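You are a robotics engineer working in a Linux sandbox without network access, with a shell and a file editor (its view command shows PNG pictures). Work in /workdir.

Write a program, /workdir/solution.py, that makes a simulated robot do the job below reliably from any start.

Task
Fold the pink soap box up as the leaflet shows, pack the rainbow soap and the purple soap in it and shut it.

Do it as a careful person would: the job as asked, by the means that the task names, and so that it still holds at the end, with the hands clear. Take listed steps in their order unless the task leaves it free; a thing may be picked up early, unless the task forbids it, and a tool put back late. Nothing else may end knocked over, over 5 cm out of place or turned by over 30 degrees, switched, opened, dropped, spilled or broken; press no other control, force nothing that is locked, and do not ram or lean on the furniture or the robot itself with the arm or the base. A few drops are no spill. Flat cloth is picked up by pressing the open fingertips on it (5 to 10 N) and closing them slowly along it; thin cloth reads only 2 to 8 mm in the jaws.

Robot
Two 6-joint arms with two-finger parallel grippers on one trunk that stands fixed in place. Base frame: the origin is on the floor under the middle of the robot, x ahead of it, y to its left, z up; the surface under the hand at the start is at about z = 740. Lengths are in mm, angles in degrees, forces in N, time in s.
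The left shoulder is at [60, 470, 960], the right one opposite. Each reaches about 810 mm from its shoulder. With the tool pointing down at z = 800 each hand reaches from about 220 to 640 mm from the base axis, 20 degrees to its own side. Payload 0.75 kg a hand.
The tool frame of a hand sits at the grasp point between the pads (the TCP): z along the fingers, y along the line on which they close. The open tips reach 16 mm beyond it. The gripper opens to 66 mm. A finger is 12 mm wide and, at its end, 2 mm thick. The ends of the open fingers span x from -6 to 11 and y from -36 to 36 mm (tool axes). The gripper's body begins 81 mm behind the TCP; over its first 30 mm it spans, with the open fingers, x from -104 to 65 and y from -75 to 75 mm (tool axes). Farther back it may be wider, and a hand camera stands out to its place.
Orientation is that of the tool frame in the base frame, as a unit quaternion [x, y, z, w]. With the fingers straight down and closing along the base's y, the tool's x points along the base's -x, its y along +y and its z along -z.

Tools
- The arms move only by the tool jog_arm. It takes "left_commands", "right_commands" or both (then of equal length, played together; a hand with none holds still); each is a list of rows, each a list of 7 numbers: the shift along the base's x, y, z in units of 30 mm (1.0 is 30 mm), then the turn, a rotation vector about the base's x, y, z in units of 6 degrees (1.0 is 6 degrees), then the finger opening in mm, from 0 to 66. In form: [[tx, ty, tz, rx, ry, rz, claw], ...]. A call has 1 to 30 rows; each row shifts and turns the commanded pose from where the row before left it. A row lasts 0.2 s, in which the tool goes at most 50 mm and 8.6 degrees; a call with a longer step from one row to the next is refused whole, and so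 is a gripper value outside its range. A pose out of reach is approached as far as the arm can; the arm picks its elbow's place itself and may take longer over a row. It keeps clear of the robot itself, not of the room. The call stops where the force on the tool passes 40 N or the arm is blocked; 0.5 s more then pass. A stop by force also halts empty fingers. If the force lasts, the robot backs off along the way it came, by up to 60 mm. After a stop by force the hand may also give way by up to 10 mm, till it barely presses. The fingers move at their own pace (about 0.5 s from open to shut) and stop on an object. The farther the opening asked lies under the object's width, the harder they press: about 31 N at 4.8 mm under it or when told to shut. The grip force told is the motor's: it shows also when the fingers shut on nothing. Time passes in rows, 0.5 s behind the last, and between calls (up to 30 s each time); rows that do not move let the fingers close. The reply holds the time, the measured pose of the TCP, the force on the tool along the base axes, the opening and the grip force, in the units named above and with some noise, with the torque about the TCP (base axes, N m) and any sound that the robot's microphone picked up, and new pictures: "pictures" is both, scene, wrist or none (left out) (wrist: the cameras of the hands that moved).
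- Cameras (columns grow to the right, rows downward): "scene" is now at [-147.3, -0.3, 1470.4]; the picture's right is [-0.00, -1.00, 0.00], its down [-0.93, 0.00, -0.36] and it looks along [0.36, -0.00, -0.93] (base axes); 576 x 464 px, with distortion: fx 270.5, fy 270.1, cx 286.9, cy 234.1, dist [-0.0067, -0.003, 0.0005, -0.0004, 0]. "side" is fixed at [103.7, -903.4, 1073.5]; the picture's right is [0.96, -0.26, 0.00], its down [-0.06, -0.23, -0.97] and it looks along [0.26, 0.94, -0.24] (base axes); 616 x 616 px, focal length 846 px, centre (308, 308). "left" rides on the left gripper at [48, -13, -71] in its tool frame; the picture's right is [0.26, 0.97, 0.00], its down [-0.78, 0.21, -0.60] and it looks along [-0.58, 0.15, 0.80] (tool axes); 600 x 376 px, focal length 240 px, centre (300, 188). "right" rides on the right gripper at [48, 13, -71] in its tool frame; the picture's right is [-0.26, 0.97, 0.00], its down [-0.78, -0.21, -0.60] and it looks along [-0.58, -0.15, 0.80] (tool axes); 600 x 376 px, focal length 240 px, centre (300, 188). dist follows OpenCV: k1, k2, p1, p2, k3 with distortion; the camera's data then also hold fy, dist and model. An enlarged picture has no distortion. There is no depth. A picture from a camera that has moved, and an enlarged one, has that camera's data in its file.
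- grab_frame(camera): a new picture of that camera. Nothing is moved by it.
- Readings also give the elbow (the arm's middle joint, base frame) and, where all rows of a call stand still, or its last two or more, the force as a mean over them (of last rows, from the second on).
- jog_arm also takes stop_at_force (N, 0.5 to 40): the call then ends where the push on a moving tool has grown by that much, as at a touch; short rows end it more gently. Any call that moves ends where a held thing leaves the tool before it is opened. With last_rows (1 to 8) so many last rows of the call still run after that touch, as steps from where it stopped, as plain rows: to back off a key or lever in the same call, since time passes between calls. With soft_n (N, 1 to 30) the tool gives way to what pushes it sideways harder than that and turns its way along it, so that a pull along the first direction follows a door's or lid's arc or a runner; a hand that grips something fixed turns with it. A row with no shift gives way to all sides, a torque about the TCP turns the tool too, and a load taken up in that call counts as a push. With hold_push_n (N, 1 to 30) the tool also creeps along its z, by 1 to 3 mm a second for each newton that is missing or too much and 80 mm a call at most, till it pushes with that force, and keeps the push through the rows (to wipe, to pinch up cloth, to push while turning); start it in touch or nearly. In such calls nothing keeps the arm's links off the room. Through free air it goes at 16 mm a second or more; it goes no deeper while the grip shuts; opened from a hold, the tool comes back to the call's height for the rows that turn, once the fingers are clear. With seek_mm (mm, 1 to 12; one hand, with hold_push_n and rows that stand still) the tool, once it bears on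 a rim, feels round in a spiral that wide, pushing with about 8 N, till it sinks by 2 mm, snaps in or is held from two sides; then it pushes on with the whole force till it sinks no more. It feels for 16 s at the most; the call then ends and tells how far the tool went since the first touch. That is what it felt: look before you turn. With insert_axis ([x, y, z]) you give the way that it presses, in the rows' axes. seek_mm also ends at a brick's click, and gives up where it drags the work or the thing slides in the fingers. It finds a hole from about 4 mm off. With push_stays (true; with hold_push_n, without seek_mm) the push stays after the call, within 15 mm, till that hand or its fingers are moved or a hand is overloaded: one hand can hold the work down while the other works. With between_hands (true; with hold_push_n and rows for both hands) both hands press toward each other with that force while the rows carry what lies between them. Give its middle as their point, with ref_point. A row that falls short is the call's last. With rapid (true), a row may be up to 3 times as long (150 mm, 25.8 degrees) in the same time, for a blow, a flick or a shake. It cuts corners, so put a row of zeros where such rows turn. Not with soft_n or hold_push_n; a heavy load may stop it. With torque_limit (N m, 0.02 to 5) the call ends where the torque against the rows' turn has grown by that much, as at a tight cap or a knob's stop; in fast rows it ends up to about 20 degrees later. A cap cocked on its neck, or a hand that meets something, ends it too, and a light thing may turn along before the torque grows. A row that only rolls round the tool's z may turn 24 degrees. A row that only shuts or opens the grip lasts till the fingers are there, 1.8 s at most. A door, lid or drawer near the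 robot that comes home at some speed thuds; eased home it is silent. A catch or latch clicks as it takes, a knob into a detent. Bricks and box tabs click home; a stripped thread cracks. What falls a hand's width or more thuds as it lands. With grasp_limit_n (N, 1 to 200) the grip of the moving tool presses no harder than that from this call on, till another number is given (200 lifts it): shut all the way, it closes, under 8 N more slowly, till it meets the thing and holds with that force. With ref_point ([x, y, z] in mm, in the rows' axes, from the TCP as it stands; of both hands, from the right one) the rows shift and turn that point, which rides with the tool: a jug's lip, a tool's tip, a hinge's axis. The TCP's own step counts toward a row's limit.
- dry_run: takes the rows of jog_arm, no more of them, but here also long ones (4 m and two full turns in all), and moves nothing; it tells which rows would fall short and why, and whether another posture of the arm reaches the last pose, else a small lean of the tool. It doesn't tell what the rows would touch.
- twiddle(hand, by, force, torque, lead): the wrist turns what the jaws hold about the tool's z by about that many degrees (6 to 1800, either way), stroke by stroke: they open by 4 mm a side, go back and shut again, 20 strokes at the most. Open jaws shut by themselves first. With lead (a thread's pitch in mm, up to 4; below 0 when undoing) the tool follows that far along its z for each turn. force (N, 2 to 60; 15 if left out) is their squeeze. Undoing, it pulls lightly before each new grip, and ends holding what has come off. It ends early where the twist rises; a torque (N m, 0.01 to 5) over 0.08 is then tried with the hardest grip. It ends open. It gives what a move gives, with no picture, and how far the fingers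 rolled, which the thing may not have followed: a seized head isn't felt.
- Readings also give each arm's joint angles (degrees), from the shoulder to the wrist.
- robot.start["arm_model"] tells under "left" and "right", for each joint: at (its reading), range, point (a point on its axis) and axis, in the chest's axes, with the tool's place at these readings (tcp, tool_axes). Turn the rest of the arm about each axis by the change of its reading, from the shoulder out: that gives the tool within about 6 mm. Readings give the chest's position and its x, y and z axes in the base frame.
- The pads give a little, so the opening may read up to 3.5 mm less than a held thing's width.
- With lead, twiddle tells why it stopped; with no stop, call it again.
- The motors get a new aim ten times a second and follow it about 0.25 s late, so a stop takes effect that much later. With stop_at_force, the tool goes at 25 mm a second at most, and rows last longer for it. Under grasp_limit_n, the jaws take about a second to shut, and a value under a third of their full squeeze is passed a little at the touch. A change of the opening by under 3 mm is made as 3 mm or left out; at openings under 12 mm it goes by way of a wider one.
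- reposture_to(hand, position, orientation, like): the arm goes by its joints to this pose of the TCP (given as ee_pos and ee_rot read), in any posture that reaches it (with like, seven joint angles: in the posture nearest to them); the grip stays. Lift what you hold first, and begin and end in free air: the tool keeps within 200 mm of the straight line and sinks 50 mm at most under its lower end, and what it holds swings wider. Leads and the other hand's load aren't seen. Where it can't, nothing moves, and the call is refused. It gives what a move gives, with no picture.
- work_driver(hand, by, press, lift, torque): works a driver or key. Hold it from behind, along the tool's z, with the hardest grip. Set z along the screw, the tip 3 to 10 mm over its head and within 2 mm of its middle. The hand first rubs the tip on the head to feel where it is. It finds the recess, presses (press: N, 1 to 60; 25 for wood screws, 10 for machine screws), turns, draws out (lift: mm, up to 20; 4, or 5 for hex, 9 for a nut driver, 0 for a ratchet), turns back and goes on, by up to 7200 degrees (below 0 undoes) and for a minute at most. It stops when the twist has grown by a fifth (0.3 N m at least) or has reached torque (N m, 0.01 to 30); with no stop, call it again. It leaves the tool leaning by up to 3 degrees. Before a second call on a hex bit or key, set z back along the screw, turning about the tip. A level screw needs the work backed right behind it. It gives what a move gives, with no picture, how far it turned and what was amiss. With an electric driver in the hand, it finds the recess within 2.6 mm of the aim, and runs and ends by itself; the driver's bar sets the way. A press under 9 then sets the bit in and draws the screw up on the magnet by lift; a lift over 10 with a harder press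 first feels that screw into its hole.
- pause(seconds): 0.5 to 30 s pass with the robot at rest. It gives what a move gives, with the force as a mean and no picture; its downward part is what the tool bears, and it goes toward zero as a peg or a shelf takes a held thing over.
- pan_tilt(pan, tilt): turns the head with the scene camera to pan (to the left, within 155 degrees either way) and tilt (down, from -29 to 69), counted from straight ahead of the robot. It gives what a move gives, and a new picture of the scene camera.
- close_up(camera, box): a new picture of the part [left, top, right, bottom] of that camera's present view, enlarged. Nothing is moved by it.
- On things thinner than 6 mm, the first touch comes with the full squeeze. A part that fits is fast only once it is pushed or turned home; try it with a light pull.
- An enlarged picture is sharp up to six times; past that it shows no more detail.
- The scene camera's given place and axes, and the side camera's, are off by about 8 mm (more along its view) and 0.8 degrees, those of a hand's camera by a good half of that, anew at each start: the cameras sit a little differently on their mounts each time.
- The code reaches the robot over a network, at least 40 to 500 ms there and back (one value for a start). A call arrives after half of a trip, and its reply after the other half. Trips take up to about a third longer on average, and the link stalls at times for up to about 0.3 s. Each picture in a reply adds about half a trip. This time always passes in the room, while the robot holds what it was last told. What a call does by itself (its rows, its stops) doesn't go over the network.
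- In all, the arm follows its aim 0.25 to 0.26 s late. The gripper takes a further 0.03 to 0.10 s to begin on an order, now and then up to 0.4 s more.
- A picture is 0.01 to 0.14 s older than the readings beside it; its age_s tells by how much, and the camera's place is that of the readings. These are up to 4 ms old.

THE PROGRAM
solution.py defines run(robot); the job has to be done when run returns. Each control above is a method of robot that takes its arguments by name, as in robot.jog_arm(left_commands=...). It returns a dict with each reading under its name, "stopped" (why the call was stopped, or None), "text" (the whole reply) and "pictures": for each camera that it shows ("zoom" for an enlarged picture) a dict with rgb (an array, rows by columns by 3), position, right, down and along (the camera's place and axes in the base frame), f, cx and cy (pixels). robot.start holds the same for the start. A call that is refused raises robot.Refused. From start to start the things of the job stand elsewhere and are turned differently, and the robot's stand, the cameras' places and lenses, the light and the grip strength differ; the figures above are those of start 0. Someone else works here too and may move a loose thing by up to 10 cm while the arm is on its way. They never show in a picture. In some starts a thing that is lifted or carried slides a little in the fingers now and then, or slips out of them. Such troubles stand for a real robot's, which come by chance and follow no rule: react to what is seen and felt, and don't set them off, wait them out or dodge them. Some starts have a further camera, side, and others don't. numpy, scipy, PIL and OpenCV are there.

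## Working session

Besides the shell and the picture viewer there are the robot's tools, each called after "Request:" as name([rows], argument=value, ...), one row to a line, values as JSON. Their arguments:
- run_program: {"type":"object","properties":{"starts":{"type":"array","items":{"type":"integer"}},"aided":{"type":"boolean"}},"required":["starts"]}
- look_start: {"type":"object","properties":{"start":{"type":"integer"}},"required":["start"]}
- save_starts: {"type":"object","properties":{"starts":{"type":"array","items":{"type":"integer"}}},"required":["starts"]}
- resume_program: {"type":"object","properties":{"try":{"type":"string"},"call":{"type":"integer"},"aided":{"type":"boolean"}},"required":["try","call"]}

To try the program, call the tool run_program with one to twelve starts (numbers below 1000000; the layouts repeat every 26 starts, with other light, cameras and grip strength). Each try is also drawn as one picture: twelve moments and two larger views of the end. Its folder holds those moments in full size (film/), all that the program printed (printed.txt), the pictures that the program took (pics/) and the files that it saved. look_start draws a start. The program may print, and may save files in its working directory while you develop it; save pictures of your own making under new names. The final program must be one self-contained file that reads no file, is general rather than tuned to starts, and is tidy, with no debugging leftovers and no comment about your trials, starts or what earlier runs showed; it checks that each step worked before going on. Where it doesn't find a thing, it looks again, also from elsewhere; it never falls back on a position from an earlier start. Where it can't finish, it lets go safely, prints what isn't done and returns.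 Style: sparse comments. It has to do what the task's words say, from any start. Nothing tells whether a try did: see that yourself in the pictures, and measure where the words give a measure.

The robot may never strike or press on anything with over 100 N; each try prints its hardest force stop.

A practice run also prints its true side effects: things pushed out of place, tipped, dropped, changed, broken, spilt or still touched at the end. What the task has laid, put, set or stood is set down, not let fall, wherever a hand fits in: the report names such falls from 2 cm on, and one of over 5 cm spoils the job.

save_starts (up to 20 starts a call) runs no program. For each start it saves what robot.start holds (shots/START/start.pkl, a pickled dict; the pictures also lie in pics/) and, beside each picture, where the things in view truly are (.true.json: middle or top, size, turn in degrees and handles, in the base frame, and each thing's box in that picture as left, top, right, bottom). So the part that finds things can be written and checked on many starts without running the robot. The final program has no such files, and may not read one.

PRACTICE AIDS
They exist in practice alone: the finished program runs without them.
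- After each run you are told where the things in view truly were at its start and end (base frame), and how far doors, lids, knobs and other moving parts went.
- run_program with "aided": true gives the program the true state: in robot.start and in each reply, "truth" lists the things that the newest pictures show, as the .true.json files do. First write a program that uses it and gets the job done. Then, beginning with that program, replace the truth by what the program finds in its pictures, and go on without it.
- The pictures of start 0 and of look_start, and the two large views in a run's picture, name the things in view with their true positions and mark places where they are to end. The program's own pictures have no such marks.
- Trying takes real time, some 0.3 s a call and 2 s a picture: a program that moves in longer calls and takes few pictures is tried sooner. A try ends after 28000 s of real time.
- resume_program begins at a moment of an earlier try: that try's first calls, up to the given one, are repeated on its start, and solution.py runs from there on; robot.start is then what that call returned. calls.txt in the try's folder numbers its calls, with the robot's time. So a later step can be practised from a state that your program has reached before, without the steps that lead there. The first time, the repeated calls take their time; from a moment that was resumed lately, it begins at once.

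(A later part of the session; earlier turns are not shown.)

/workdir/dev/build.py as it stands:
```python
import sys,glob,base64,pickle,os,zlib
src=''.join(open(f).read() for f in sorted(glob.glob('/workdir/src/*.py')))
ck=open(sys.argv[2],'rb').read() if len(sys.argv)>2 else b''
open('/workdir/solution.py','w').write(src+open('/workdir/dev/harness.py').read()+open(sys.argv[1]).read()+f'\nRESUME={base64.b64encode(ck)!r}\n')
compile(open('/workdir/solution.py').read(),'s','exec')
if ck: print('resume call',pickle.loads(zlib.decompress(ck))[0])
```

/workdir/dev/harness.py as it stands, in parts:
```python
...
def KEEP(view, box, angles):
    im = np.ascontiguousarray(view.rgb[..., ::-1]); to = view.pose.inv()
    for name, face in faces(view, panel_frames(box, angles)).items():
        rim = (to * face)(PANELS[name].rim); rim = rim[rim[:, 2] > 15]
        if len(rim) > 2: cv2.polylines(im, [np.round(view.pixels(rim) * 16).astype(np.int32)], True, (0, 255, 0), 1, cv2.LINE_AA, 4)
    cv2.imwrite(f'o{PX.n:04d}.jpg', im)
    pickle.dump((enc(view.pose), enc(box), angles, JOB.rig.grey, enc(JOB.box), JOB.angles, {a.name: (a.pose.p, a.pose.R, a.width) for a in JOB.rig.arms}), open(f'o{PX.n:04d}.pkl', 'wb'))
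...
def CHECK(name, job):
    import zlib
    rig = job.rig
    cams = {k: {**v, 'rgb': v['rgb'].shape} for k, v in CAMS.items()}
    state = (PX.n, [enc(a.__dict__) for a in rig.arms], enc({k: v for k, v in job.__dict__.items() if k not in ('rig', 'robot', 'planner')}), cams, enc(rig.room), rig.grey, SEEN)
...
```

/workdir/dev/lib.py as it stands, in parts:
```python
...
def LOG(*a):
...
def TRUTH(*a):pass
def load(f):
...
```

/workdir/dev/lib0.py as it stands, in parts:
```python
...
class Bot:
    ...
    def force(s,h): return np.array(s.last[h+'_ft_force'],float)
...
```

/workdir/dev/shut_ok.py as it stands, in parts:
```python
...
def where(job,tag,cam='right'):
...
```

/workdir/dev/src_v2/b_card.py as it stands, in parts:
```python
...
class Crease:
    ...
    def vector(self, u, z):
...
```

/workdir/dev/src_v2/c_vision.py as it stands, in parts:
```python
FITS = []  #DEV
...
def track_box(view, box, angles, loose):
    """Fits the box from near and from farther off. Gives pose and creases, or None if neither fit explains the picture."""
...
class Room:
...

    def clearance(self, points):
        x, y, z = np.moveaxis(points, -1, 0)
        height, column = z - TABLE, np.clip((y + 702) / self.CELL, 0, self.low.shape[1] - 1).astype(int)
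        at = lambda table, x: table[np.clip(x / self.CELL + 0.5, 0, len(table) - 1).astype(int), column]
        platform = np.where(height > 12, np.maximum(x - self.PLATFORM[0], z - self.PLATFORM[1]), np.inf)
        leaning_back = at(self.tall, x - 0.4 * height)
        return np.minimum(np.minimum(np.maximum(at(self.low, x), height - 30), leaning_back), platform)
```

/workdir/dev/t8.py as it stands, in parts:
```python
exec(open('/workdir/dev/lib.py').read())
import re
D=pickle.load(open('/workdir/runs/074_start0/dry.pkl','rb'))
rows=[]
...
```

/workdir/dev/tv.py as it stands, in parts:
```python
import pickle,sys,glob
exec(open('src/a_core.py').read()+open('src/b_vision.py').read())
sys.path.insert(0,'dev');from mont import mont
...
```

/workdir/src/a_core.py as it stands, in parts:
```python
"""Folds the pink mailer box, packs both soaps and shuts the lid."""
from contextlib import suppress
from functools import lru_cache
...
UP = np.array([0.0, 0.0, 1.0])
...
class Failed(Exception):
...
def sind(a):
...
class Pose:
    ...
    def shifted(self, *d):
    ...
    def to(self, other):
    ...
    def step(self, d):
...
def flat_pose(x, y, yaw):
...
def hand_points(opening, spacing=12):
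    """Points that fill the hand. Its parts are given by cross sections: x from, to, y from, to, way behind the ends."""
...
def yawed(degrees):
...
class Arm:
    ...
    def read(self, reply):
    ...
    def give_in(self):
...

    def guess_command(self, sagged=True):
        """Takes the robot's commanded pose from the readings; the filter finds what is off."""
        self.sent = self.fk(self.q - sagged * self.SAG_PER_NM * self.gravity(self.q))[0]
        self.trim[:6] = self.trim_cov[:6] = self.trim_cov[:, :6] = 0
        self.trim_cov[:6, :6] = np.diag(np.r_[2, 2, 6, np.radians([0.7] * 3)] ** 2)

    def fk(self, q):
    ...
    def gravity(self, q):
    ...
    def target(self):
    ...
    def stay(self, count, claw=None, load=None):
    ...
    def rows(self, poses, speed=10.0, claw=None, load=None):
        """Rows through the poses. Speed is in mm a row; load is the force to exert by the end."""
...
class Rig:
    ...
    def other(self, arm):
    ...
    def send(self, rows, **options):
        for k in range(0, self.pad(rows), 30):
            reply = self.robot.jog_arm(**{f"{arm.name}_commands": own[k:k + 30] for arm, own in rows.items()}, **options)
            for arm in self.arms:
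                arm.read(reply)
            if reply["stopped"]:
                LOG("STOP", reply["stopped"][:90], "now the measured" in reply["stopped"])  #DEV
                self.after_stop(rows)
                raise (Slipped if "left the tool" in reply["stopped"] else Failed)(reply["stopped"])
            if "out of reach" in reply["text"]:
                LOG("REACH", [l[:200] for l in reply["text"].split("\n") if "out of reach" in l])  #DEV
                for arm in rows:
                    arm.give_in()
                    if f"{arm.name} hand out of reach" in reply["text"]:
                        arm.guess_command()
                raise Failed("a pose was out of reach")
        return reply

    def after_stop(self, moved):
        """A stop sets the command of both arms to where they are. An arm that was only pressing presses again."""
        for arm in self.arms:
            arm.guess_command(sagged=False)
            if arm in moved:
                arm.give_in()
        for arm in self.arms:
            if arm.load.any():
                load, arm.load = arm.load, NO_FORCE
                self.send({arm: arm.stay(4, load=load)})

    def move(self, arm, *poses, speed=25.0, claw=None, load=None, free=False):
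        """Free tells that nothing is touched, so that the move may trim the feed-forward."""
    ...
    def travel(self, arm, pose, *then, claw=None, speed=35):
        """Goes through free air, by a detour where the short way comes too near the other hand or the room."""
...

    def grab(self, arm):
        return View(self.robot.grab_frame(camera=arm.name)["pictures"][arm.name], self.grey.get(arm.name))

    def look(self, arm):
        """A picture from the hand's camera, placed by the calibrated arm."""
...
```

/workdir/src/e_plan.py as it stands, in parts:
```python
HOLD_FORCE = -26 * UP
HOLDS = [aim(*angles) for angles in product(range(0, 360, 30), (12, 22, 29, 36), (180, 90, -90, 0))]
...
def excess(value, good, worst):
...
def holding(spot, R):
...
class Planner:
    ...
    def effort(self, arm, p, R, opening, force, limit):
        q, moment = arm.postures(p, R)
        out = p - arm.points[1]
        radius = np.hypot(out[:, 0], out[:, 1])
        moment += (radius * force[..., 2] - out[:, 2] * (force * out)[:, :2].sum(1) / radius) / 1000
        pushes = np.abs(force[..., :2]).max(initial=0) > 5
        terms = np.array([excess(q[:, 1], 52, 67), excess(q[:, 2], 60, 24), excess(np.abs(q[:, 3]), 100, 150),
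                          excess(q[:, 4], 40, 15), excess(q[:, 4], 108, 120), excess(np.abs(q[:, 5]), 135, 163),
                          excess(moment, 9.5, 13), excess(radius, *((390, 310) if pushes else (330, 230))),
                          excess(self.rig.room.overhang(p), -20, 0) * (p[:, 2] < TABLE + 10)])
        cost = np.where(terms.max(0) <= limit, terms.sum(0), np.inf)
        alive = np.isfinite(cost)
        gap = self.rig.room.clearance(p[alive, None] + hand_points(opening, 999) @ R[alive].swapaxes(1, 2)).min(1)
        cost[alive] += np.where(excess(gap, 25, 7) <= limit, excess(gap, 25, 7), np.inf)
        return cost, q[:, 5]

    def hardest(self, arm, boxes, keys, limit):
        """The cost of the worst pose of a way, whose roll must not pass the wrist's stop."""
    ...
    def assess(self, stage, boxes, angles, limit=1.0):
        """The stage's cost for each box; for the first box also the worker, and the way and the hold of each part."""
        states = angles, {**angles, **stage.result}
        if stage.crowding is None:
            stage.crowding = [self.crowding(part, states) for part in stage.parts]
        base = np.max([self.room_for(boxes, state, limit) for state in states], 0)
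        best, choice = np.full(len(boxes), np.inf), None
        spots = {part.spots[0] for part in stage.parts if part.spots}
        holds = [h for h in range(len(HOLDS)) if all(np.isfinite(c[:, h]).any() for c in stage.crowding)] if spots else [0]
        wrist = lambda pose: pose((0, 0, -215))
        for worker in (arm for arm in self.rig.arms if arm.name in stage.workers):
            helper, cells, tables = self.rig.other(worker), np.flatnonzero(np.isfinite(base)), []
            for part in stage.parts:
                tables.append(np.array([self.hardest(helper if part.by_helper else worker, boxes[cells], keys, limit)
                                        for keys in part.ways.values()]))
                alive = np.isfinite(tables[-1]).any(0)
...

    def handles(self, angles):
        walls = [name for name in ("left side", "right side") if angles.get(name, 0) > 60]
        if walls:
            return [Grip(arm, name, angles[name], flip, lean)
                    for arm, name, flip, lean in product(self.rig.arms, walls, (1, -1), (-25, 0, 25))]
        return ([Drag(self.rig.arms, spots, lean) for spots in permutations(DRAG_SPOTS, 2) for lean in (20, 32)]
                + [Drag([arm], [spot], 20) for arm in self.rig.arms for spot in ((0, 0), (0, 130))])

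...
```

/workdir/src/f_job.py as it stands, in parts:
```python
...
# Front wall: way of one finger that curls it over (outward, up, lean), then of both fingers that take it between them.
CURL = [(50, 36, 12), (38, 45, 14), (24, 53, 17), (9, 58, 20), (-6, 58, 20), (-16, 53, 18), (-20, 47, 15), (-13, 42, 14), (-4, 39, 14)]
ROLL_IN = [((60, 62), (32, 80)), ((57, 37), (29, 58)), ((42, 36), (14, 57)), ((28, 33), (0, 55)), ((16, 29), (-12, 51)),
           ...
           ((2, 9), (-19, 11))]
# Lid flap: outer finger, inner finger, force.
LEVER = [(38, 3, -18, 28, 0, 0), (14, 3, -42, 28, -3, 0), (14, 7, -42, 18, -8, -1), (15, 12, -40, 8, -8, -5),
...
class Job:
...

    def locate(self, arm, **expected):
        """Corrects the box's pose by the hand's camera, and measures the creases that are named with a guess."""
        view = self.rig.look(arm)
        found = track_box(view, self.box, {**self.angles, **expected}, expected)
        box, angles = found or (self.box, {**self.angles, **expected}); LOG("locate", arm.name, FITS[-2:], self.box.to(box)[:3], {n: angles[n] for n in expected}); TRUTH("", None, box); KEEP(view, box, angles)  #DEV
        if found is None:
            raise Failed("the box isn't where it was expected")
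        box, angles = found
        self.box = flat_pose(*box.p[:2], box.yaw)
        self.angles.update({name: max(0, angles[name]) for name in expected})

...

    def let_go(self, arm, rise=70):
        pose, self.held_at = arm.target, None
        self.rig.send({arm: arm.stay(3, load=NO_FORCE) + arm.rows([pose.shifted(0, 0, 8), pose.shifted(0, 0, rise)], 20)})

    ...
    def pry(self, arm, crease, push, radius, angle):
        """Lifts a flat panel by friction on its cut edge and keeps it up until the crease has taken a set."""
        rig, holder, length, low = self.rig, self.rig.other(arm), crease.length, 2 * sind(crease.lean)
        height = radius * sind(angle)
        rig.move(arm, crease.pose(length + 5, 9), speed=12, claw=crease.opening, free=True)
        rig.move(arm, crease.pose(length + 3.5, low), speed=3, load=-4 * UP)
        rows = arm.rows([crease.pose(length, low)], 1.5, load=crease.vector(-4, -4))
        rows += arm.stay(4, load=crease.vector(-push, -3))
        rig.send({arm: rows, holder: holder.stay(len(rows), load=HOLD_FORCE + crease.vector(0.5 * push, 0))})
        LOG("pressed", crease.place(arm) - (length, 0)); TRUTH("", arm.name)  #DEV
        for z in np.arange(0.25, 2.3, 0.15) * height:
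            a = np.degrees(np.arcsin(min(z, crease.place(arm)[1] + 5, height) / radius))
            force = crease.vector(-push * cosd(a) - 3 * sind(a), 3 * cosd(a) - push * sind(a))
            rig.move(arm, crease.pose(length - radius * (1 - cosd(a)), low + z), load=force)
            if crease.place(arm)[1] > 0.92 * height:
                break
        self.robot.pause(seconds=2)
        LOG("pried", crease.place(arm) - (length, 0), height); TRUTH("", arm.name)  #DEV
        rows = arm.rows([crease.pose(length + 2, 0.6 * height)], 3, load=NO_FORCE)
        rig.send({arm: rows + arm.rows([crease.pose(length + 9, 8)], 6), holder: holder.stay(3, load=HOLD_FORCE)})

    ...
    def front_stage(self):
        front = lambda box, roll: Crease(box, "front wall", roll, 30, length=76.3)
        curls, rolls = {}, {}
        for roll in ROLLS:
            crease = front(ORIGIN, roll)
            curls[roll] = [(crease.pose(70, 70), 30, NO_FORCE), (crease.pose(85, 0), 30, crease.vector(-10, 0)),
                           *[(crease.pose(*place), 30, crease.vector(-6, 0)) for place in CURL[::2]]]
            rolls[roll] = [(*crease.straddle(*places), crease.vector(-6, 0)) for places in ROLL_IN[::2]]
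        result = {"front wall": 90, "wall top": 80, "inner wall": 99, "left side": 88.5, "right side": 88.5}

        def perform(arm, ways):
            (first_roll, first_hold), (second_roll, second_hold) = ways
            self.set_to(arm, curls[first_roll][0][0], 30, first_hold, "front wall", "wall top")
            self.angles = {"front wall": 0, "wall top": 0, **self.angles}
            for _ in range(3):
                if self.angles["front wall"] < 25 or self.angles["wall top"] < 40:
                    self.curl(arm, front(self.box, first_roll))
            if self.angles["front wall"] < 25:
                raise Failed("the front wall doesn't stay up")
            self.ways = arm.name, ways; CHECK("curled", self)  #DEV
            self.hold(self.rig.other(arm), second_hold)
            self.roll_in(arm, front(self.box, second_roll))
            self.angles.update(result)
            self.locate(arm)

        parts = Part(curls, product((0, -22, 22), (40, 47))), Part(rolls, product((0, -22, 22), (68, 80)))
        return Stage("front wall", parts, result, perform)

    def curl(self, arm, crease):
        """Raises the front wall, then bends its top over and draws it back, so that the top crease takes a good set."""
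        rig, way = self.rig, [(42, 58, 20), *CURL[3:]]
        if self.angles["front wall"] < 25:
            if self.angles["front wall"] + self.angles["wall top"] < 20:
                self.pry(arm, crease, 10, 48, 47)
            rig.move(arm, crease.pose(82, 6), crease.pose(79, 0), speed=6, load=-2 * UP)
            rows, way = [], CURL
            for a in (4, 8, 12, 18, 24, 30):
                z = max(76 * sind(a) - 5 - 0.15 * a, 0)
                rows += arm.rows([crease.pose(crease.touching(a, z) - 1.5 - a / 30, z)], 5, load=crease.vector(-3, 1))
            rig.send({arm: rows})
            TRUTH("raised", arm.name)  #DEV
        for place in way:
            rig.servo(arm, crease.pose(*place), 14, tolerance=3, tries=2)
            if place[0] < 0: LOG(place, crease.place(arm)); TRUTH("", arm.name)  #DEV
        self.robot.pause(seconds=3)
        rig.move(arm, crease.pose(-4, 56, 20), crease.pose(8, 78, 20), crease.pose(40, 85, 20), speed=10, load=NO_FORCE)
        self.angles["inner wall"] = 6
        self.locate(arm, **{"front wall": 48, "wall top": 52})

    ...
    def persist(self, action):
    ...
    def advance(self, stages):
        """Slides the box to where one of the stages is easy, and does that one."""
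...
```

```bash
cd /workdir && cp -r src dev/src_v3 && python3 - <<'E'
import re
def sub(f,a,b,n=1):
    s=open(f).read(); assert s.count(a)>=1,(f,a); assert n==0 or s.count(a)==n,(f,a,s.count(a)); open(f,'w').write(s.replace(a,b))
A='src/a_core.py'
sub(A,'from contextlib import suppress','import re\nfrom contextlib import suppress')
sub(A,'''    def guess_command(self, sagged=True):
        """Takes the robot's commanded pose from the readings; the filter finds what is off."""
        self.sent = self.fk(self.q - sagged * self.SAG_PER_NM * self.gravity(self.q))[0]
        self.trim[:6] = self.trim_cov[:6] = self.trim_cov[:, :6] = 0
''','''    def guess_command(self, unplayed=None):
        """Takes the robot's commanded pose from the readings, or by going back over rows. The filter finds what is off."""
        if unplayed is None:
            self.sent, self.trim[:6] = self.fk(self.q - self.SAG_PER_NM * self.gravity(self.q))[0], 0
        for row in reversed(unplayed or []):
            self.sent = self.sent.step(-np.r_[np.multiply(row[:3], 30), np.radians(row[3:6]) * 6])
        self.trim_cov[:6] = self.trim_cov[:, :6] = 0
''')
sub(A,'''                for arm in rows:
                    arm.give_in()
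                    if f"{arm.name} hand out of reach" in reply["text"]:
                        arm.guess_command()
''','''                played = k + int(re.search(r"out of reach.*?row (\\d+)", reply["text"])[1]) - 1
                for arm, own in rows.items():
                    arm.guess_command(own[played:] if arm.load.any() else None)
                    arm.give_in()
''')
sub(A,'arm.guess_command(sagged=False)','arm.guess_command()')
sub(A,'''    def grab(self, arm):''','''    def press(self, arm, pose, force):
        """Sets the hand down at a pose and presses till the force reads as asked."""
        self.send({arm: arm.rows([pose], 4) + arm.stay(3, load=-0.45 * force * UP)})
        for _ in range(3):
            missing = force - arm.force[2]
            LOG("press", arm.name, arm.load[2], arm.force)  #DEV
            if abs(missing) < 3:
                break
            self.send({arm: arm.stay(2, load=np.clip(arm.load[2] - 0.65 * missing, -1.2 * force, -5) * UP)})

    def grab(self, arm):''')
V='src/c_vision.py'
sub(V,'''        platform = np.where(height > 12, np.maximum(x - self.PLATFORM[0], z - self.PLATFORM[1]), np.inf)
''','''        platform = np.where(height > 12, self.to_platform(points), np.inf)
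''')
sub(V,'''    def clearance(self, points):''','''    def to_platform(self, points):
        return np.maximum(points[..., 0] - self.PLATFORM[0], points[..., 2] - self.PLATFORM[1])

    def clearance(self, points):''')
P='src/e_plan.py'
sub(P,'''        gap = self.rig.room.clearance(p[alive, None] + hand_points(opening, 999) @ R[alive].swapaxes(1, 2)).min(1)
''','''        hand = p[alive, None] + hand_points(opening, 999) @ R[alive].swapaxes(1, 2)
        # The robot keeps its commanded pose off the platform, and that lies about 1 mm a newton beyond the real one.
        commanded = hand + np.broadcast_to(force, p.shape)[alive, None] - (6, 0, 10)
        gap = np.minimum(self.rig.room.clearance(hand), self.rig.room.to_platform(commanded)).min(1)
''')
s=open(P).read()
a=s.index('        spots = {part.spots[0]'); b=s.index('    def handles')
s=s[:a]+'''        held = any(part.spots for part in stage.parts)
        holds = [h for h in range(len(HOLDS)) if all(np.isfinite(c[:, h]).any() for c in stage.crowding)] if held else [0]
        wrist = lambda pose: pose((0, 0, -215))
        for worker in (arm for arm in self.rig.arms if arm.name in stage.workers):
            helper, cells, tables = self.rig.other(worker), np.flatnonzero(np.isfinite(base)), []
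            for part in stage.parts:
                tables.append(np.array([self.hardest(helper if part.by_helper else worker, boxes[cells], keys, limit)
                                        for keys in part.ways.values()]))
                alive = np.isfinite(tables[-1]).any(0)
                cells, tables = cells[alive], [table[:, alive] for table in tables]
            outward = worker.sign * yawed(boxes[cells, 2])[:, 1]

            @lru_cache
            def holding_down(spot, h):
                return self.hardest(helper, boxes[cells], [(holding(spot, HOLDS[h]), 0, HOLD_FORCE)], limit)

            for h in holds if len(cells) else []:
                total, ways = base[cells], []
                for part, table, crowding in zip(stage.parts, tables, stage.crowding):
                    table, chosen = table + crowding[:, h].min(1, keepdims=True), []
                    for k, (way, keys) in enumerate(part.ways.items()):
                        spot = part.spots[crowding[k, h].argmin()] if part.spots else None
                        hold = spot and holding(spot, HOLDS[h])
                        if hold and np.isfinite(table[k]).any():
                            apart = (np.array([wrist(key[0]) - wrist(hold) for key in keys]) @ outward.T).min(0)
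                            table[k] += excess(apart, 130, 60) + 0.6 * holding_down(spot, h) / len(stage.parts) ** 0.5
                        chosen.append((way, hold))
                    total = total + table.min(0) / len(stage.parts) ** 0.5
                    ways.append(chosen[table[:, 0].argmin()])
                if cells[0] == 0 and total[0] < best[0]:
                    choice = worker, ways
                best[cells] = np.minimum(best[cells], total)
        return best, choice

'''+s[b:]
open(P,'w').write(s)
J='src/f_job.py'
s=open(J).read()
a=s.index('    def locate(self'); b=s.index('    def let_go')
s=s[:a]+'''    def sight(self, arm, expected):
        view = self.rig.look(arm)
        found = track_box(view, self.box, {**self.angles, **expected}, expected)
        box, angles = found or (self.box, {**self.angles, **expected}); LOG("locate", arm.name, FITS[-2:], self.box.to(box)[:3], {n: angles[n] for n in expected}); TRUTH("", None, box); KEEP(view, box, angles)  #DEV
        return found and (flat_pose(*found[0].p[:2], found[0].yaw), {name: max(0, found[1][name]) for name in expected})

    def locate(self, arm, **expected):
        """Corrects the box's pose by the hand's camera, and measures the creases that are named with a guess."""
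        found, here = self.sight(arm, expected), arm.target
        if found is None:
            self.rig.move(arm, here.shifted(0, 0, 55))
            found = self.sight(arm, expected)
            self.rig.move(arm, here)
        if found is None:
            raise Failed("the box isn't where it was expected")
        self.box, angles = found
        self.angles.update(angles)

    # Holding and moving the box

    def hold(self, arm, hold):
        if self.held_at is None:
            self.rig.travel(arm, self.box * hold.shifted(0, 0, 70), claw=40)
            seen = self.sight(arm, {})
            pose = (seen[0] if seen and np.linalg.norm(seen[0].p - self.box.p) < 14 else self.box) * hold
        elif np.allclose(self.held_at.p, hold.p):
            return
        else:
            pose = arm.target.shifted(self.box.R @ (hold.p - self.held_at.p))
            self.let_go(arm, 20)
        self.rig.move(arm, pose.shifted(0, 0, 15), speed=15, claw=0, free=True)
        self.held_at = hold
        self.rig.press(arm, pose, 31)

'''+s[b:]
open(J,'w').write(s)
sub(J,'''        height = radius * sind(angle)
''','''        height, holding_down = radius * sind(angle), holder.load
''')
sub(J,'load=HOLD_FORCE + crease.vector(0.5 * push, 0))','load=holding_down + crease.vector(0.5 * push, 0))')
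sub(J,'holder.stay(3, load=HOLD_FORCE)','holder.stay(3, load=holding_down)')
s=open(J).read()
a=s.index('CURL = ['); b=s.index('# Lid flap: outer')
s=s[:a]+'''CURL = [(50, 42, 12), (38, 53, 14), (24, 61, 17), (9, 66, 20), (-6, 66, 20), (-18, 62, 20), (-24, 55, 18), (-24, 49, 16),
        (-17, 45, 14), (-10, 41, 14)]
ROLL_IN = [((62, 56), (25, 86)), ((52, 27), (15, 57)), ((36, 27), (-1, 57)), ((22, 30), (-15, 60)), ((11, 32), (-26, 62)),
           ((4, 32), (-30, 60)), ((3, 31), (-26, 53)), ((3, 27), (-25, 45)), ((3, 23), (-24, 37)), ((3, 20), (-23, 30)),
           ((2, 17), (-21, 23)), ((2, 12), (-20, 16)), ((2, 9), (-19, 11))]
'''+s[b:]
open(J,'w').write(s)
sub(J,'product((0, -22, 22), (40, 47))','product((0, -22, 22), (20, 30, 40))')
sub(J,'[(42, 58, 20), *CURL[3:]]','[(42, 64, 20), *CURL[3:]]')
sub(J,'crease.pose(-4, 56, 20), crease.pose(8, 78, 20), crease.pose(40, 85, 20)','crease.pose(-8, 58, 20), crease.pose(6, 80, 20), crease.pose(40, 88, 20)')
sub(J,'self.locate(arm, **{"front wall": 48, "wall top": 52})','self.locate(arm, **{"front wall": 52, "wall top": 55}, **{name: self.angles[name] for name in ("left side", "right side")})')
E
cat dev/t2.py; nproc
```

```text
exec(open('/workdir/dev/lib.py').read())
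class Rm(Room):
    def __init__(s,n):
        T=truth(n);x,y=np.arange(0,800,4.),np.arange(-700,700,4.);P=np.stack(np.meshgrid(x,y,indexing='ij'),-1)
        a,b=T['rainbow soap'],T['purple soap'];c=(vec(*a['centre'])+b['centre'])[:2]/2;Rr=turn(UP,a['yaw']-4)[:2,:2]
        l=np.abs((P-c)@Rr);low=(l[...,0]<62)&(l[...,1]<102)
        lx,ly,lyaw=LEAF[n];l=(P-(lx,ly))@turn(UP,lyaw)[:2,:2];tall=(np.abs(l[...,0])<205)&(l[...,1]>0)|(x[:,None]>760)
        s.low,s.tall=(ndimage.distance_transform_edt(~m)*4 for m in(low,tall))
        t=T['pink soap box'];s.on_table=flat_pose(*t['centre'][:2],t['yaw'])(card_points({}))
        s.soaps={k:Pose((*T[k]['centre'][:2],767),turn(UP,T[k]['yaw'])) for k in SOAP_PLACES}
# middle of the leaflet's front edge, read off the top views
LEAF={0:(555,65,-86),1:(565,325,-103),2:(597,190,-88),3:(610,300,-95),4:(600,330,-95),5:(612,280,-86),6:(585,195,-77),7:(660,60,-85),8:(655,110,-90),9:(638,-50,-94),10:(648,270,-87),11:(605,0,-83),12:(690,215,-77),13:(552,140,-90),14:(610,-100,-103),15:(620,60,-104),16:(610,135,-75),17:(640,150,-103),18:(630,-50,-86),19:(620,-80,-97),20:(632,70,-90),21:(625,15,-94),22:(618,240,-97),23:(640,160,-103),24:(635,255,-77),25:(622,90,-90)}
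_c=Planner.crowding;_C={}
def cached(part,states):
    key=(repr([sorted(x.items()) for x in states]),repr(part.spots),repr([k[0].p.round() for w in part.ways.values() for k in w]))
    if key not in _C:_C[key]=_c(part,states)
    return _C[key]
Planner.crowding=staticmethod(cached)
def sim(n):
    job=Job(FakeRobot(n));job.rig.room=Rm(n);job.soaps=job.rig.room.soaps;t=truth(n)['pink soap box'];job.box=flat_pose(*t['centre'][:2],t['yaw'])
    hands='left','right';out=[];t0=time.time()
    for group in (lambda: map(job.side_stage, hands), lambda: [job.front_stage()], lambda: map(job.wing_stage, hands),lambda: [job.flap_stage()], lambda: [job.packing_stage()]):
        while stages:=[s for s in group() if s.name not in job.done]:
            for k in range(8):
                try:stage,choice,slide=job.planner.plan(stages,job.box,job.angles,.05*k)
                except Failed as e:print(n,*out,'FAILED',e);return
                if choice:break
                LOG('slide',slide[0].label,len(slide[1]));job.box=slide[1][-1]
            c=job.planner.assess(stage,vec(*job.box.p[:2],job.box.yaw)[None],job.angles,1.3)[0][0]
            out.append(f"{'>'*k}{''.join(w[0] for w in stage.name.split())}:{choice[0].name[0].upper()}({job.box.p[0]:.0f},{job.box.p[1]:.0f},{job.box.yaw:.0f}){c:.2f}")
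            job.done.append(stage.name);job.angles.update(stage.result)
    print(n,*out,f'{time.time()-t0:.0f}s',flush=True)
if __name__=='__main__':
    QUIET=len(sys.argv)>2
    for n in map(int,sys.argv[1:]):sim(n)
2
```

```bash
cd /workdir && (OMP_NUM_THREADS=1 timeout 560 python3 dev/t2.py 6 10 3 25 13 16 18 0 1 2 4 5 7 > dev/p1.txt 2>&1 & OMP_NUM_THREADS=1 timeout 560 python3 dev/t2.py 8 9 11 12 14 15 17 19 20 21 22 23 24 > dev/p2.txt 2>&1; wait); cat dev/p1.txt dev/p2.txt
```

```text
6 >>>rs:L(300,200,30)0.44 >ls:L(320,200,-110)2.14 >fw:L(300,160,150)0.91 >llw:L(360,280,-170)0.27 >rlw:L(500,140,80)0.83 >lf:L(280,140,-70)0.41 >sal:R(320,120,0)0.92 44s
10 ls:L(328,167,-147)0.32 >rs:R(420,0,-100)0.40 >fw:L(420,80,-180)0.07 >llw:L(300,180,-130)0.04 >rlw:L(440,180,160)0.21 >lf:L(420,20,-10)0.08 >sal:R(380,40,0)0.13 38s
3 >ls:L(340,180,-150)0.39 >rs:L(380,140,40)0.60 >fw:L(400,160,130)0.28 >llw:L(320,180,-130)0.10 >rlw:L(440,100,60)0.31 >lf:L(380,60,-10)0.14 >sal:R(380,40,0)0.14 27s
25 >>rs:L(400,80,60)0.24 >ls:R(440,-20,90)0.37 >fw:L(420,80,180)0.07 >llw:R(480,-20,100)0.04 >rlw:L(500,20,70)0.19 >lf:L(380,40,-10)0.11 >sal:R(380,40,0)0.13 29s
13 >ls:L(320,200,-150)0.52 >rs:L(380,100,60)0.70 >fw:L(340,200,150)0.64 >llw:L(300,220,-140)0.18 >rlw:L(440,60,60)0.33 >lf:L(320,100,-40)0.17 >sal:R(360,60,0)0.18 23s
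16 >>rs:L(340,180,30)0.52 >ls:L(360,140,-110)0.99 >fw:L(340,200,140)0.87 >llw:L(300,240,-140)0.18 >rlw:L(500,120,80)0.53 >lf:L(300,120,-50)0.27 >sal:R(340,100,-10)0.35 22s
18 >ls:L(300,200,-150)0.49 >rs:L(420,120,60)0.81 >fw:L(380,200,140)0.63 >llw:L(320,220,-150)0.08 >rlw:L(500,120,80)0.50 >lf:L(320,100,-40)0.17 >sal:R(340,80,0)0.22 27s
0 >rs:R(300,-20,-50)0.27 >>ls:R(380,40,80)0.44 >fw:L(380,80,160)0.10 >llw:R(460,0,100)0.06 >rlw:L(460,0,80)0.24 >lf:L(420,-20,0)0.08 >sal:R(380,40,0)0.13 29s
1 >>>ls:L(300,180,-150)0.34 >rs:L(340,100,60)0.86 >fw:L(340,180,150)0.26 >llw:L(260,100,-90)0.13 >rlw:L(420,60,60)0.39 >lf:L(380,60,-10)0.14 >sal:R(380,40,-0)0.13 24s
2 ls:L(366,105,-121)0.44 >rs:R(360,60,-100)0.50 >fw:L(340,140,160)0.14 >llw:L(320,180,-130)0.06 >rlw:L(440,200,160)0.27 >lf:L(420,20,-10)0.08 >sal:R(380,40,0)0.13 33s
4 >rs:L(360,160,30)0.31 >ls:R(360,80,70)0.54 >fw:L(400,140,130)0.29 >rlw:L(460,100,70)0.10 >llw:L(320,160,-130)0.25 >lf:L(420,20,-10)0.11 >sal:R(380,40,0)0.14 34s
5 >rs:L(360,140,30)0.31 >ls:R(380,60,80)0.46 >fw:L(420,100,140)0.14 >rlw:L(480,80,70)0.04 >llw:L(320,240,-150)0.14 >lf:L(400,40,-10)0.09 >sal:R(380,40,0)0.13 32s
7 >>rs:L(340,160,30)0.30 >ls:R(360,120,70)0.69 >fw:L(400,160,130)0.27 >llw:L(300,180,-130)0.04 >rlw:L(440,80,60)0.27 >lf:L(320,80,-40)0.16 >sal:R(380,40,0)0.13 38s
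8 ls:L(351,97,-118)0.38 >rs:R(380,60,-110)0.48 >fw:L(340,140,160)0.14 >llw:L(300,160,-130)0.05 >rlw:L(460,60,70)0.20 >lf:L(420,20,-10)0.08 >sal:R(380,40,-0)0.13 46s
9 rs:R(322,53,-87)0.32 >ls:L(400,0,-90)0.43 >fw:L(420,80,-180)0.07 >llw:L(300,180,-130)0.04 >rlw:L(440,180,160)0.21 >lf:L(420,20,-10)0.08 >sal:R(380,40,0)0.13 35s
11 ls:L(341,54,-117)0.54 >rs:R(340,60,-100)0.61 >fw:L(340,160,160)0.20 >llw:L(300,160,-130)0.05 >rlw:L(460,60,70)0.21 >lf:L(420,20,-10)0.08 >sal:R(380,40,-0)0.13 27s
12 >>ls:L(340,160,-150)0.31 >rs:R(360,100,-100)0.57 >fw:L(340,140,160)0.14 >llw:L(320,160,-130)0.07 >rlw:L(440,80,60)0.22 >lf:L(340,80,-20)0.17 >sal:R(380,40,0)0.13 29s
14 >>rs:R(360,0,-80)0.28 >ls:L(380,0,-90)0.47 >fw:L(440,80,-180)0.09 >llw:R(460,0,100)0.06 >rlw:L(480,20,70)0.19 >lf:L(420,-20,0)0.08 >sal:R(380,40,0)0.13 30s
15 >>rs:L(360,160,30)0.31 >ls:R(360,80,70)0.49 >fw:L(420,120,140)0.21 >rlw:L(480,80,70)0.04 >llw:L(340,260,-150)0.19 >lf:L(400,40,-10)0.09 >sal:R(380,40,0)0.13 32s
17 >rs:R(360,100,-100)0.53 >ls:L(380,120,-140)0.63 >fw:L(400,160,130)0.28 >llw:L(320,180,-130)0.10 >rlw:L(420,200,170)0.34 >lf:L(420,20,-10)0.11 >sal:R(380,40,0)0.13 31s
19 >rs:R(360,-40,-60)0.24 >ls:L(380,-20,-90)0.46 >fw:L(420,80,-180)0.07 >llw:R(480,-20,100)0.04 >rlw:L(500,20,70)0.19 >lf:L(380,40,-10)0.11 >sal:R(380,40,0)0.13 39s
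20 >ls:L(360,160,-150)0.31 >rs:R(360,80,-110)0.53 >fw:L(340,180,150)0.26 >llw:L(300,180,-130)0.04 >rlw:L(440,180,160)0.22 >lf:L(320,80,-40)0.15 >sal:R(380,40,0)0.13 37s
21 >ls:L(380,100,-110)0.40 rs:R(380,100,-110)0.60 >fw:L(340,140,160)0.14 >llw:L(320,180,-130)0.10 >rlw:L(460,60,60)0.21 >lf:L(400,40,-10)0.12 >sal:R(380,40,0)0.13 32s
22 >>rs:L(340,160,30)0.34 >ls:R(360,120,70)0.69 >fw:L(400,160,130)0.28 >llw:L(320,180,-130)0.10 >rlw:L(440,100,60)0.31 >lf:L(380,60,-10)0.14 >sal:R(380,40,0)0.17 31s
23 >>ls:L(340,160,-150)0.30 >rs:R(360,80,-110)0.49 >fw:L(360,140,160)0.16 >llw:L(300,180,-130)0.04 >rlw:L(460,60,70)0.20 >lf:L(420,0,-10)0.10 >sal:R(380,40,-0)0.14 36s
24 >ls:L(380,120,-110)0.46 >rs:R(360,100,-100)0.57 >fw:L(320,140,160)0.24 >llw:L(320,180,-130)0.06 >rlw:L(440,80,60)0.22 >lf:L(320,80,-40)0.16 >sal:R(380,40,0)0.13 28s
```

```bash
cd /workdir && grep -h "==" runs/073_start10/log.txt runs/073_start0/log.txt | head -20; cat > dev/front.py <<'E'
STRICT=True
def experiment(job):
    for group in (lambda: map(job.side_stage, ("left","right")), lambda: [job.front_stage()]):
        if not job.done:
            job.persist(job.prepare); job.done.append("measuring"); CHECK("ready", job)
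        while stages := [stage for stage in group() if stage.name not in job.done]:
            job.done.append(job.persist(lambda: job.advance(stages)).name)
            CHECK(job.done[-1].replace(" ", "_"), job)
E
ls runs/073_start0/ck*; cat dev/show.sh
```

```text
#40 == ready t 85.3 real 138
#89 == left_side t 226 real 332
#144 == right_side t 376 real 537
#195 == curled t 468 real 684
#238 == curled t 532 real 780
#279 == curled t 590 real 861
#325 == front_wall t 643 real 950
#364 == left_lid_wing t 734 real 1072
#38 == ready t 78.5 real 116
#124 == right_side t 310 real 439
#187 == left_side t 480 real 706
#234 == curled t 561 real 830
runs/073_start0/ck_curled.pkl
runs/073_start0/ck_left_side.pkl
runs/073_start0/ck_ready.pkl
runs/073_start0/ck_right_side.pkl
n=$(ls -d /workdir/runs/* | tail -1 | sed 's/.*runs\///;s/_.*//')
for d in /workdir/runs/${n}_*; do echo "=== $(basename $d)"; grep -v "shot\|find_box\|^#[0-9]* soap [rp]\|calib\| plan " $d/log.txt | tail -n ${1:-200} | cut -c1-${2:-200}; done
```

```bash
cd /workdir && python3 dev/build.py dev/front.py runs/073_start0/ck_left_side.pkl
```

```text
resume call 187
```

Request:
resume_program(try="073_start0", call=187, aided=true)

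```text
start 0: the program ran to its end; ended at 666 s after 140 calls; force stops 1, the hardest at 46 N; side effects: soap box front is still touched; soap box roll is still touched; soap box inner is still touched; soap box back is still touched; picture: runs/075_start0/film.png
truly, at the start (base frame, mm): pink soap box middle [259.0, 41.0, 741.0], turned -102.0 degrees; rainbow soap middle [352.0, -259.0, 758.0], turned -169.0 degrees; pink soap box inside top [260.0, 41.0, 743.0], turned -102.0 degrees; purple soap middle [363.0, -354.0, 758.0], turned -176.0 degrees; pink soap box lid middle [390.0, 12.0, 741.0], turned to -0.0 degrees (shut 90.0, open 0.0); pink soap box back wall middle [327.0, 26.0, 741.0], turned to -0.0 degrees (shut 90.0, open 0.0); pink soap box right lid wing middle [371.0, -80.0, 741.0], turned to 0.0 degrees (shut 90.0, open 0.0); pink soap box lid flap middle [448.0, -1.0, 741.0], turned to 0.0 degrees (shut 90.0, open 0.0); pink soap box right back ear middle [303.0, -75.0, 741.0], turned to 0.0 degrees (shut 90.0, open 0.0); pink soap box left lid wing middle [412.0, 104.0, 741.0], turned to 0.0 degrees (shut 90.0, open 0.0); pink soap box left back ear middle [348.0, 128.0, 741.0], turned to 0.0 degrees (shut 90.0, open 0.0); pink soap box right side middle [236.0, -61.0, 741.0], turned to 0.0 degrees (shut 90.0, open 0.0); pink soap box left side middle [281.0, 144.0, 741.0], turned to 0.0 degrees (shut 90.0, open 0.0); pink soap box front wall middle [190.0, 56.0, 741.0], turned to -0.0 degrees (shut 90.0, open 0.0); pink soap box left front ear middle [212.0, 158.0, 741.0], turned to 0.0 degrees (shut 90.0, open 0.0); soap board middle [358.0, -307.0, 743.0], turned -173.0 degrees
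truly, at the end (base frame, mm): pink soap box middle [380.0, 70.0, 765.0], turned 169.0 degrees; rainbow soap middle [352.0, -259.0, 758.0], turned -169.0 degrees; pink soap box inside top [380.0, 68.0, 766.0], turned 169.0 degrees; purple soap middle [363.0, -354.0, 758.0], turned -176.0 degrees; pink soap box inner wall middle [389.0, 112.0, 826.0], turned to 103.3 degrees (shut 90.0, open 0.0); pink soap box wall top middle [392.0, 129.0, 826.0], turned to 20.2 degrees (shut 90.0, open 0.0); pink soap box back wall middle [367.0, 7.0, 741.0], turned to 27.4 degrees (shut 90.0, open 0.0); pink soap box front wall middle [391.0, 122.0, 806.0], turned to 39.0 degrees (shut 90.0, open 0.0); pink soap box left back ear middle [436.0, 4.0, 760.0], turned to 85.5 degrees (shut 90.0, open 0.0); pink soap box lid middle [355.0, -56.0, 742.0], turned to 0.5 degrees (shut 90.0, open 0.0); pink soap box left front ear middle [453.0, 93.0, 807.0], turned to 79.4 degrees (shut 90.0, open 0.0); pink soap box right back ear middle [303.0, 30.0, 759.0], turned to 83.8 degrees (shut 90.0, open 0.0); pink soap box left side middle [465.0, 44.0, 781.0], turned to 85.3 degrees (shut 90.0, open 0.0); pink soap box left lid wing middle [447.0, -77.0, 742.0], turned to 0.0 degrees (shut 90.0, open 0.0); pink soap box right side middle [292.0, 79.0, 781.0], turned to 85.3 degrees (shut 90.0, open 0.0); pink soap box lid flap middle [343.0, -115.0, 742.0], turned to 0.2 degrees (shut 90.0, open 0.0)
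truly, parts that move: pink soap box lid turns from 90 (shut) to 0 (open) degrees: -0 at the start, -0.1 to 0.5 on the way, 0.5 at the end; pink soap box back wall turns from 90 (shut) to 0 (open) degrees: -0 at the start, -0.4 to 27.4 on the way, 27.4 at the end; pink soap box right lid wing turns from 90 (shut) to 0 (open) degrees: 0 at the start, -0.1 to 0 on the way, 0 at the end; pink soap box lid flap turns from 90 (shut) to 0 (open) degrees: 0 at the start, 0 to 0.3 on the way, 0.2 at the end; pink soap box right back ear turns from 90 (shut) to 0 (open) degrees: 0 at the start, -7 to 142.4 on the way, 83.8 at the end; pink soap box left lid wing turns from 90 (shut) to 0 (open) degrees: 0 at the start, -0.3 to 0 on the way, 0 at the end; pink soap box left back ear turns from 90 (shut) to 0 (open) degrees: 0 at the start, -5 to 145.4 on the way, 85.5 at the end; pink soap box right side turns from 90 (shut) to 0 (open) degrees: 0 at the start, 0 to 137.6 on the way, 85.3 at the end
QUIT ['measuring', 'right side', 'left side']
```

```bash
cd /workdir && sh dev/show.sh
```

```text
=== 075_start0
#187 slide [left right side 1 0] [[380 23.1 89.9] [380 80.0 170]] 10
#190 locate left [[197 0.97] [199 0.96]] [-0.9 -5.4  2.6] {} |  {LBE:85.7 LS:80.5} err [-5.   0.7  1.1]
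#191 carry 2.0
#194 locate left [[163 1.00] [167 1.00]] [-3.3  0.7  0.5] {} |  err [-6.3  7.7  1.3] at [383.  73. 168.   0.]
#194 do front wall [376.7  80.7 169.3] 0.09 left [[-90 [0.0 40.0 -60.0 36.0 0.60]] [-90 [0.0 68.0 -60.0 36.0 0.60]]]
#196 locate left [[51 1.00] [49 1.00]] [ 0.5 -4.2  1. ] {} |  err [-5.8  3.5  0.9]
#198 locate right [[121 1.00] [135 1.00]] [1.5 4.  3.3] {} |  err [-4.3  7.6  1.1]
#200 press right -14.0 [ 1.1  3.1 17.1]
#201 press right -23.0 [ 0.2  0.9 27.5]
#202 press right -25.3 [ 1.2  0.9 30.8]
#203 locate left [[48 1.00] [48 1.00]] [-0.2  0.   0.8] {} |  err [-6.   3.5  0.8]
#206 pressed [-1.7  2.6] | 
#214 pried [-16.5  35.8] 35.1 |  {IW:13.9 WT:38.5 FW:9.3}
#219 raised {IW:7.5 WT:32.8 FW:10.3}
#224 [-6 66 20] [-4.8 66.1] |  {IW:6.2 WT:30.0 FW:78.2 RFE:86.4}
#226 [-18 62 20] [-18.3  63.6] |  {FW:91.3 LFE:94.0 RFE:94.5}
#229 [-24 55 18] [-24.6  59. ] |  {IW:8.7 WT:40.5 LFE:99.9 RFE:98.9}
#232 [-24 49 16] [-25.1  49. ] |  {IW:12.0 WT:67.9 FW:85.6 LFE:94.7 RFE:95.2 RS:80.3}
#235 [-17 45 14] [-18.8  47.8] |  {IW:16.3 WT:73.8 FW:79.5 LFE:87.1 RFE:87.1 LS:81.9 RS:81.9}
#238 [-10 41 14] [-9.7 43.7] |  {IW:25.0 WT:84.2 FW:65.1 LFE:85.8 RFE:85.8 LS:86.3 RS:86.3}
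#242 locate left [[110 1.00] [102 1.00]] [ 2.2 -4.2  1.7] {front wall:48.8 wall top:56.7 left side:83.3 right side:80.0} |  {IW:11.0 WT:49.6 FW:50.7 LS:80.5 RS:81.0 LFE:83.6 RFE:84.0} err [-3.7  0.3  
#242 == curled t 569 real 129
#245 press right -14.0 [ 0.8  0.8 19.7]
#246 press right -21.3 [ 0.6  0.2 29.6]
#249 [[52 27] [15 57]] -0.23 0.11 0.17 [0.49 1] |  {WT:53.3 FW:53.7}
#251 [[36 27] [-1 57]] 1.5 0.11 0.17 [2.0 0] |  {WT:56.9 FW:67.0}
#253 [[22 30] [-15 60]] -0.72 -1.4 0.17 [0.92 0] |  {WT:58.9 FW:78.2 LFE:86.5 RFE:86.6}
#255 [[11 32] [-26 62]] 0.51 0.18 0.47 [2.1 0] |  {WT:49.7 FW:74.5}
#259 [[4 32] [-30 60]] 1.9 1.2 1.9 [3.0 2] |  {WT:44.7 BW:1.0 FW:82.9 LFE:87.7 RFE:87.8 LS:79.6 RS:80.1}
#263 [[3 31] [-26 53]] -0.76 5.4 7.5 [11.1 2] |  {IW:13.6 BW:0.0 WT:43.4}
#267 [[3 27] [-25 45]] 7.2 -3.7 7.7 [15.6 2] |  {IW:22.5 WT:77.1 FW:60.5 LFE:85.7 RFE:85.0}
#271 [[3 23] [-24 37]] 3.5 1.6 10.3 [16.8 2] |  {IW:24.3 FW:64.8 LFE:90.2 RFE:89.0}
#275 [[3 20] [-23 30]] 0.17 4.9 11.7 [17.0 2] |  {IW:37.0 WT:70.4 FW:69.0 LFE:95.8 RFE:94.4 LS:81.8 RS:81.9}
#279 [[2 17] [-21 23]] 1.4 0.41 7.7 [13.0 2] |  {IW:95.8 WT:28.3 FW:72.0 LFE:87.2 RFE:86.9 LS:86.6 RS:86.4}
#283 [[2 12] [-20 16]] -0.84 3.1 6.1 [14.3 2] |  {IW:109 FW:77.3 WT:21.8 LFE:88.4 RFE:88.4 LS:89.3 RS:89.3}
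#287 [[2 9] [-19 11]] -0.82 3.9 5.2 [17.0 2] |  {IW:121 FW:82.0 WT:12.6}
#289 STOP stopped in row 5 (left hand): the held thing left the tool; the commanded pose is now the  True
#290 rock -9 0 5.2 24.1 0 |  {IW:105 FW:85.0 WT:41.3}
#292 rock -7 0 5.0 21.3 0 |  {FW:87.0 IW:122 WT:25.4}
#294 rock -5 15 5.2 18.7 0 |  {FW:89.6 IW:126 BW:2.2 WT:34.4 LFE:89.5 RFE:89.5} at [383.  75. 168.   2.]
#296 rock -4 0 4.6 19.8 0 |  {IW:115 BW:0.10 WT:40.7 LS:86.3 RS:86.3} at [382.  75. 168.   0.]
#298 rock -5 15 5.3 17.9 0 |  {IW:128 BW:2.0 WT:32.9} at [382.  75. 168.   2.]
#300 rock -4 -6 5.8 19.4 0 |  {IW:121 FW:90.7 BW:0.10 WT:34.1 LFE:90.6 RFE:90.6 LS:85.0 RS:85.0} at [382.  75. 168.   0.]
#302 rock -9 0 4.8 23.8 0 |  {FW:89.5 WT:35.6 LFE:89.2 RFE:89.2}
#304 rock -7 0 5.0 18.9 0 |  {IW:123 WT:33.2}
#306 rock -5 15 5.1 17.8 0 |  {FW:90.4 IW:127 BW:2.0} at [382.  75. 169.   2.]
#308 rock -4 0 4.7 18.9 0 |  {IW:122 BW:0.10 WT:34.2 RS:85.9} at [382.  75. 169.   0.]
#310 rock -5 15 4.8 17.7 0 |  {IW:128 BW:2.0 WT:33.3 LS:86.2} at [382.  75. 169.   2.]
#312 rock -4 -6 6.0 19.2 0 |  {IW:122 BW:0.10 LFE:90.4 RFE:90.4 LS:85.1} at [382.  75. 169.   0.]
#314 rock -9 0 5.0 23.5 0 |  {IW:120 WT:35.9 LFE:89.2 RFE:89.3}
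#316 rock -7 0 4.9 18.6 0 |  {IW:123 WT:33.2}
#318 rock -5 15 4.8 17.7 0 |  {IW:127 BW:2.0} at [381.  76. 169.   2.]
#320 rock -4 0 4.9 18.6 0 |  {IW:123 BW:0.10 LS:86.0} at [381.  75. 169.   0.]
#322 rock -5 15 4.9 17.6 0 |  {IW:128 BW:2.0} at [381.  76. 169.   2.]
#324 rock -4 -6 5.9 19.2 0 |  {IW:122 BW:0.10 LFE:90.4 RFE:90.4 LS:85.1} at [381.  75. 169.   0.]
#326 TROUBLE the tabs didn't click |  {IW:103 WT:20.1 BW:27.4 FW:39.1 LFE:79.4 RFE:79.4} at [380.  70. 169.  28.]
#327 end t 666 real 307
```

```bash
cd /workdir && python3 - <<'E'
J='src/f_job.py'
s=open(J).read()
a=s.index('ROLL_IN = ['); b=s.index('# Lid flap: outer')
s=s[:a]+'''ROLL_IN = [((60, 62), (32, 80)), ((57, 37), (29, 57)), ((42, 36), (14, 57)), ((28, 34), (0, 57)), ((17, 32), (-11, 56)),
           ((7, 30), (-20, 53)), ((4, 26), (-24, 46)), ((3, 23), (-24, 38)), ((3, 20), (-23, 30)), ((2, 17), (-21, 23)),
           ((2, 12), (-20, 16)), ((2, 9), (-19, 11))]
'''+s[b:]
open(J,'w').write(s)
E
python3 dev/build.py dev/front.py runs/073_start0/ck_left_side.pkl
```

```text
resume call 187
```

Request:
resume_program(try="073_start0", call=187, aided=true)

```text
start 0: the program ran to its end; ended at 628 s after 106 calls; force stops 0; side effects: none; picture: runs/076_start0/film.png
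truly, at the start (base frame, mm): pink soap box middle [259.0, 41.0, 741.0], turned -102.0 degrees; rainbow soap middle [352.0, -259.0, 758.0], turned -169.0 degrees; pink soap box inside top [260.0, 41.0, 743.0], turned -102.0 degrees; purple soap middle [363.0, -354.0, 758.0], turned -176.0 degrees; pink soap box lid middle [390.0, 12.0, 741.0], turned to -0.0 degrees (shut 90.0, open 0.0); pink soap box back wall middle [327.0, 26.0, 741.0], turned to -0.0 degrees (shut 90.0, open 0.0); pink soap box right lid wing middle [371.0, -80.0, 741.0], turned to 0.0 degrees (shut 90.0, open 0.0); pink soap box lid flap middle [448.0, -1.0, 741.0], turned to 0.0 degrees (shut 90.0, open 0.0); pink soap box right back ear middle [303.0, -75.0, 741.0], turned to 0.0 degrees (shut 90.0, open 0.0); pink soap box left lid wing middle [412.0, 104.0, 741.0], turned to 0.0 degrees (shut 90.0, open 0.0); pink soap box left back ear middle [348.0, 128.0, 741.0], turned to 0.0 degrees (shut 90.0, open 0.0); pink soap box right side middle [236.0, -61.0, 741.0], turned to 0.0 degrees (shut 90.0, open 0.0); pink soap box left side middle [281.0, 144.0, 741.0], turned to 0.0 degrees (shut 90.0, open 0.0); pink soap box front wall middle [190.0, 56.0, 741.0], turned to -0.0 degrees (shut 90.0, open 0.0); pink soap box left front ear middle [212.0, 158.0, 741.0], turned to 0.0 degrees (shut 90.0, open 0.0); soap board middle [358.0, -307.0, 743.0], turned -173.0 degrees
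truly, at the end (base frame, mm): pink soap box middle [384.0, 70.0, 741.0], turned 168.0 degrees; rainbow soap middle [352.0, -259.0, 758.0], turned -169.0 degrees; pink soap box inside top [383.0, 69.0, 743.0], turned 168.0 degrees; purple soap middle [363.0, -354.0, 758.0], turned -176.0 degrees; pink soap box back wall middle [369.0, 2.0, 741.0], turned to -0.0 degrees (shut 90.0, open 0.0); pink soap box left back ear middle [438.0, 8.0, 760.0], turned to 85.6 degrees (shut 90.0, open 0.0); pink soap box lid middle [356.0, -61.0, 742.0], turned to 0.6 degrees (shut 90.0, open 0.0); pink soap box right back ear middle [308.0, 35.0, 760.0], turned to 83.8 degrees (shut 90.0, open 0.0); pink soap box left side middle [469.0, 52.0, 760.0], turned to 88.0 degrees (shut 90.0, open 0.0); pink soap box left lid wing middle [448.0, -83.0, 742.0], turned to 0.0 degrees (shut 90.0, open 0.0); pink soap box wall top middle [394.0, 118.0, 778.0], turned to 80.3 degrees (shut 90.0, open 0.0); pink soap box inner wall middle [393.0, 114.0, 761.0], turned to 98.4 degrees (shut 90.0, open 0.0); pink soap box right side middle [298.0, 89.0, 760.0], turned to 88.0 degrees (shut 90.0, open 0.0); pink soap box lid flap middle [343.0, -120.0, 743.0], turned to 0.2 degrees (shut 90.0, open 0.0); pink soap box right lid wing middle [263.0, -43.0, 742.0], turned to 0.0 degrees (shut 90.0, open 0.0); pink soap box front wall middle [394.0, 121.0, 760.0], turned to 89.2 degrees (shut 90.0, open 0.0)
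truly, parts that move: pink soap box lid turns from 90 (shut) to 0 (open) degrees: -0 at the start, -0.1 to 1.1 on the way, 0.6 at the end; pink soap box back wall turns from 90 (shut) to 0 (open) degrees: -0 at the start, -1.2 to 0.3 on the way, -0 at the end; pink soap box right lid wing turns from 90 (shut) to 0 (open) degrees: 0 at the start, 0 to 0 on the way, 0 at the end; pink soap box lid flap turns from 90 (shut) to 0 (open) degrees: 0 at the start, 0 to 0.2 on the way, 0.2 at the end; pink soap box right back ear turns from 90 (shut) to 0 (open) degrees: 0 at the start, 0 to 83.9 on the way, 83.8 at the end; pink soap box left lid wing turns from 90 (shut) to 0 (open) degrees: 0 at the start, 0 to 0 on the way, 0 at the end; pink soap box left back ear turns from 90 (shut) to 0 (open) degrees: 0 at the start, 0 to 85.7 on the way, 85.6 at the end; pink soap box right side turns from 90 (shut) to 0 (open) degrees: 0 at the start, 0 to 90.3 on the way, 88 at the end
```

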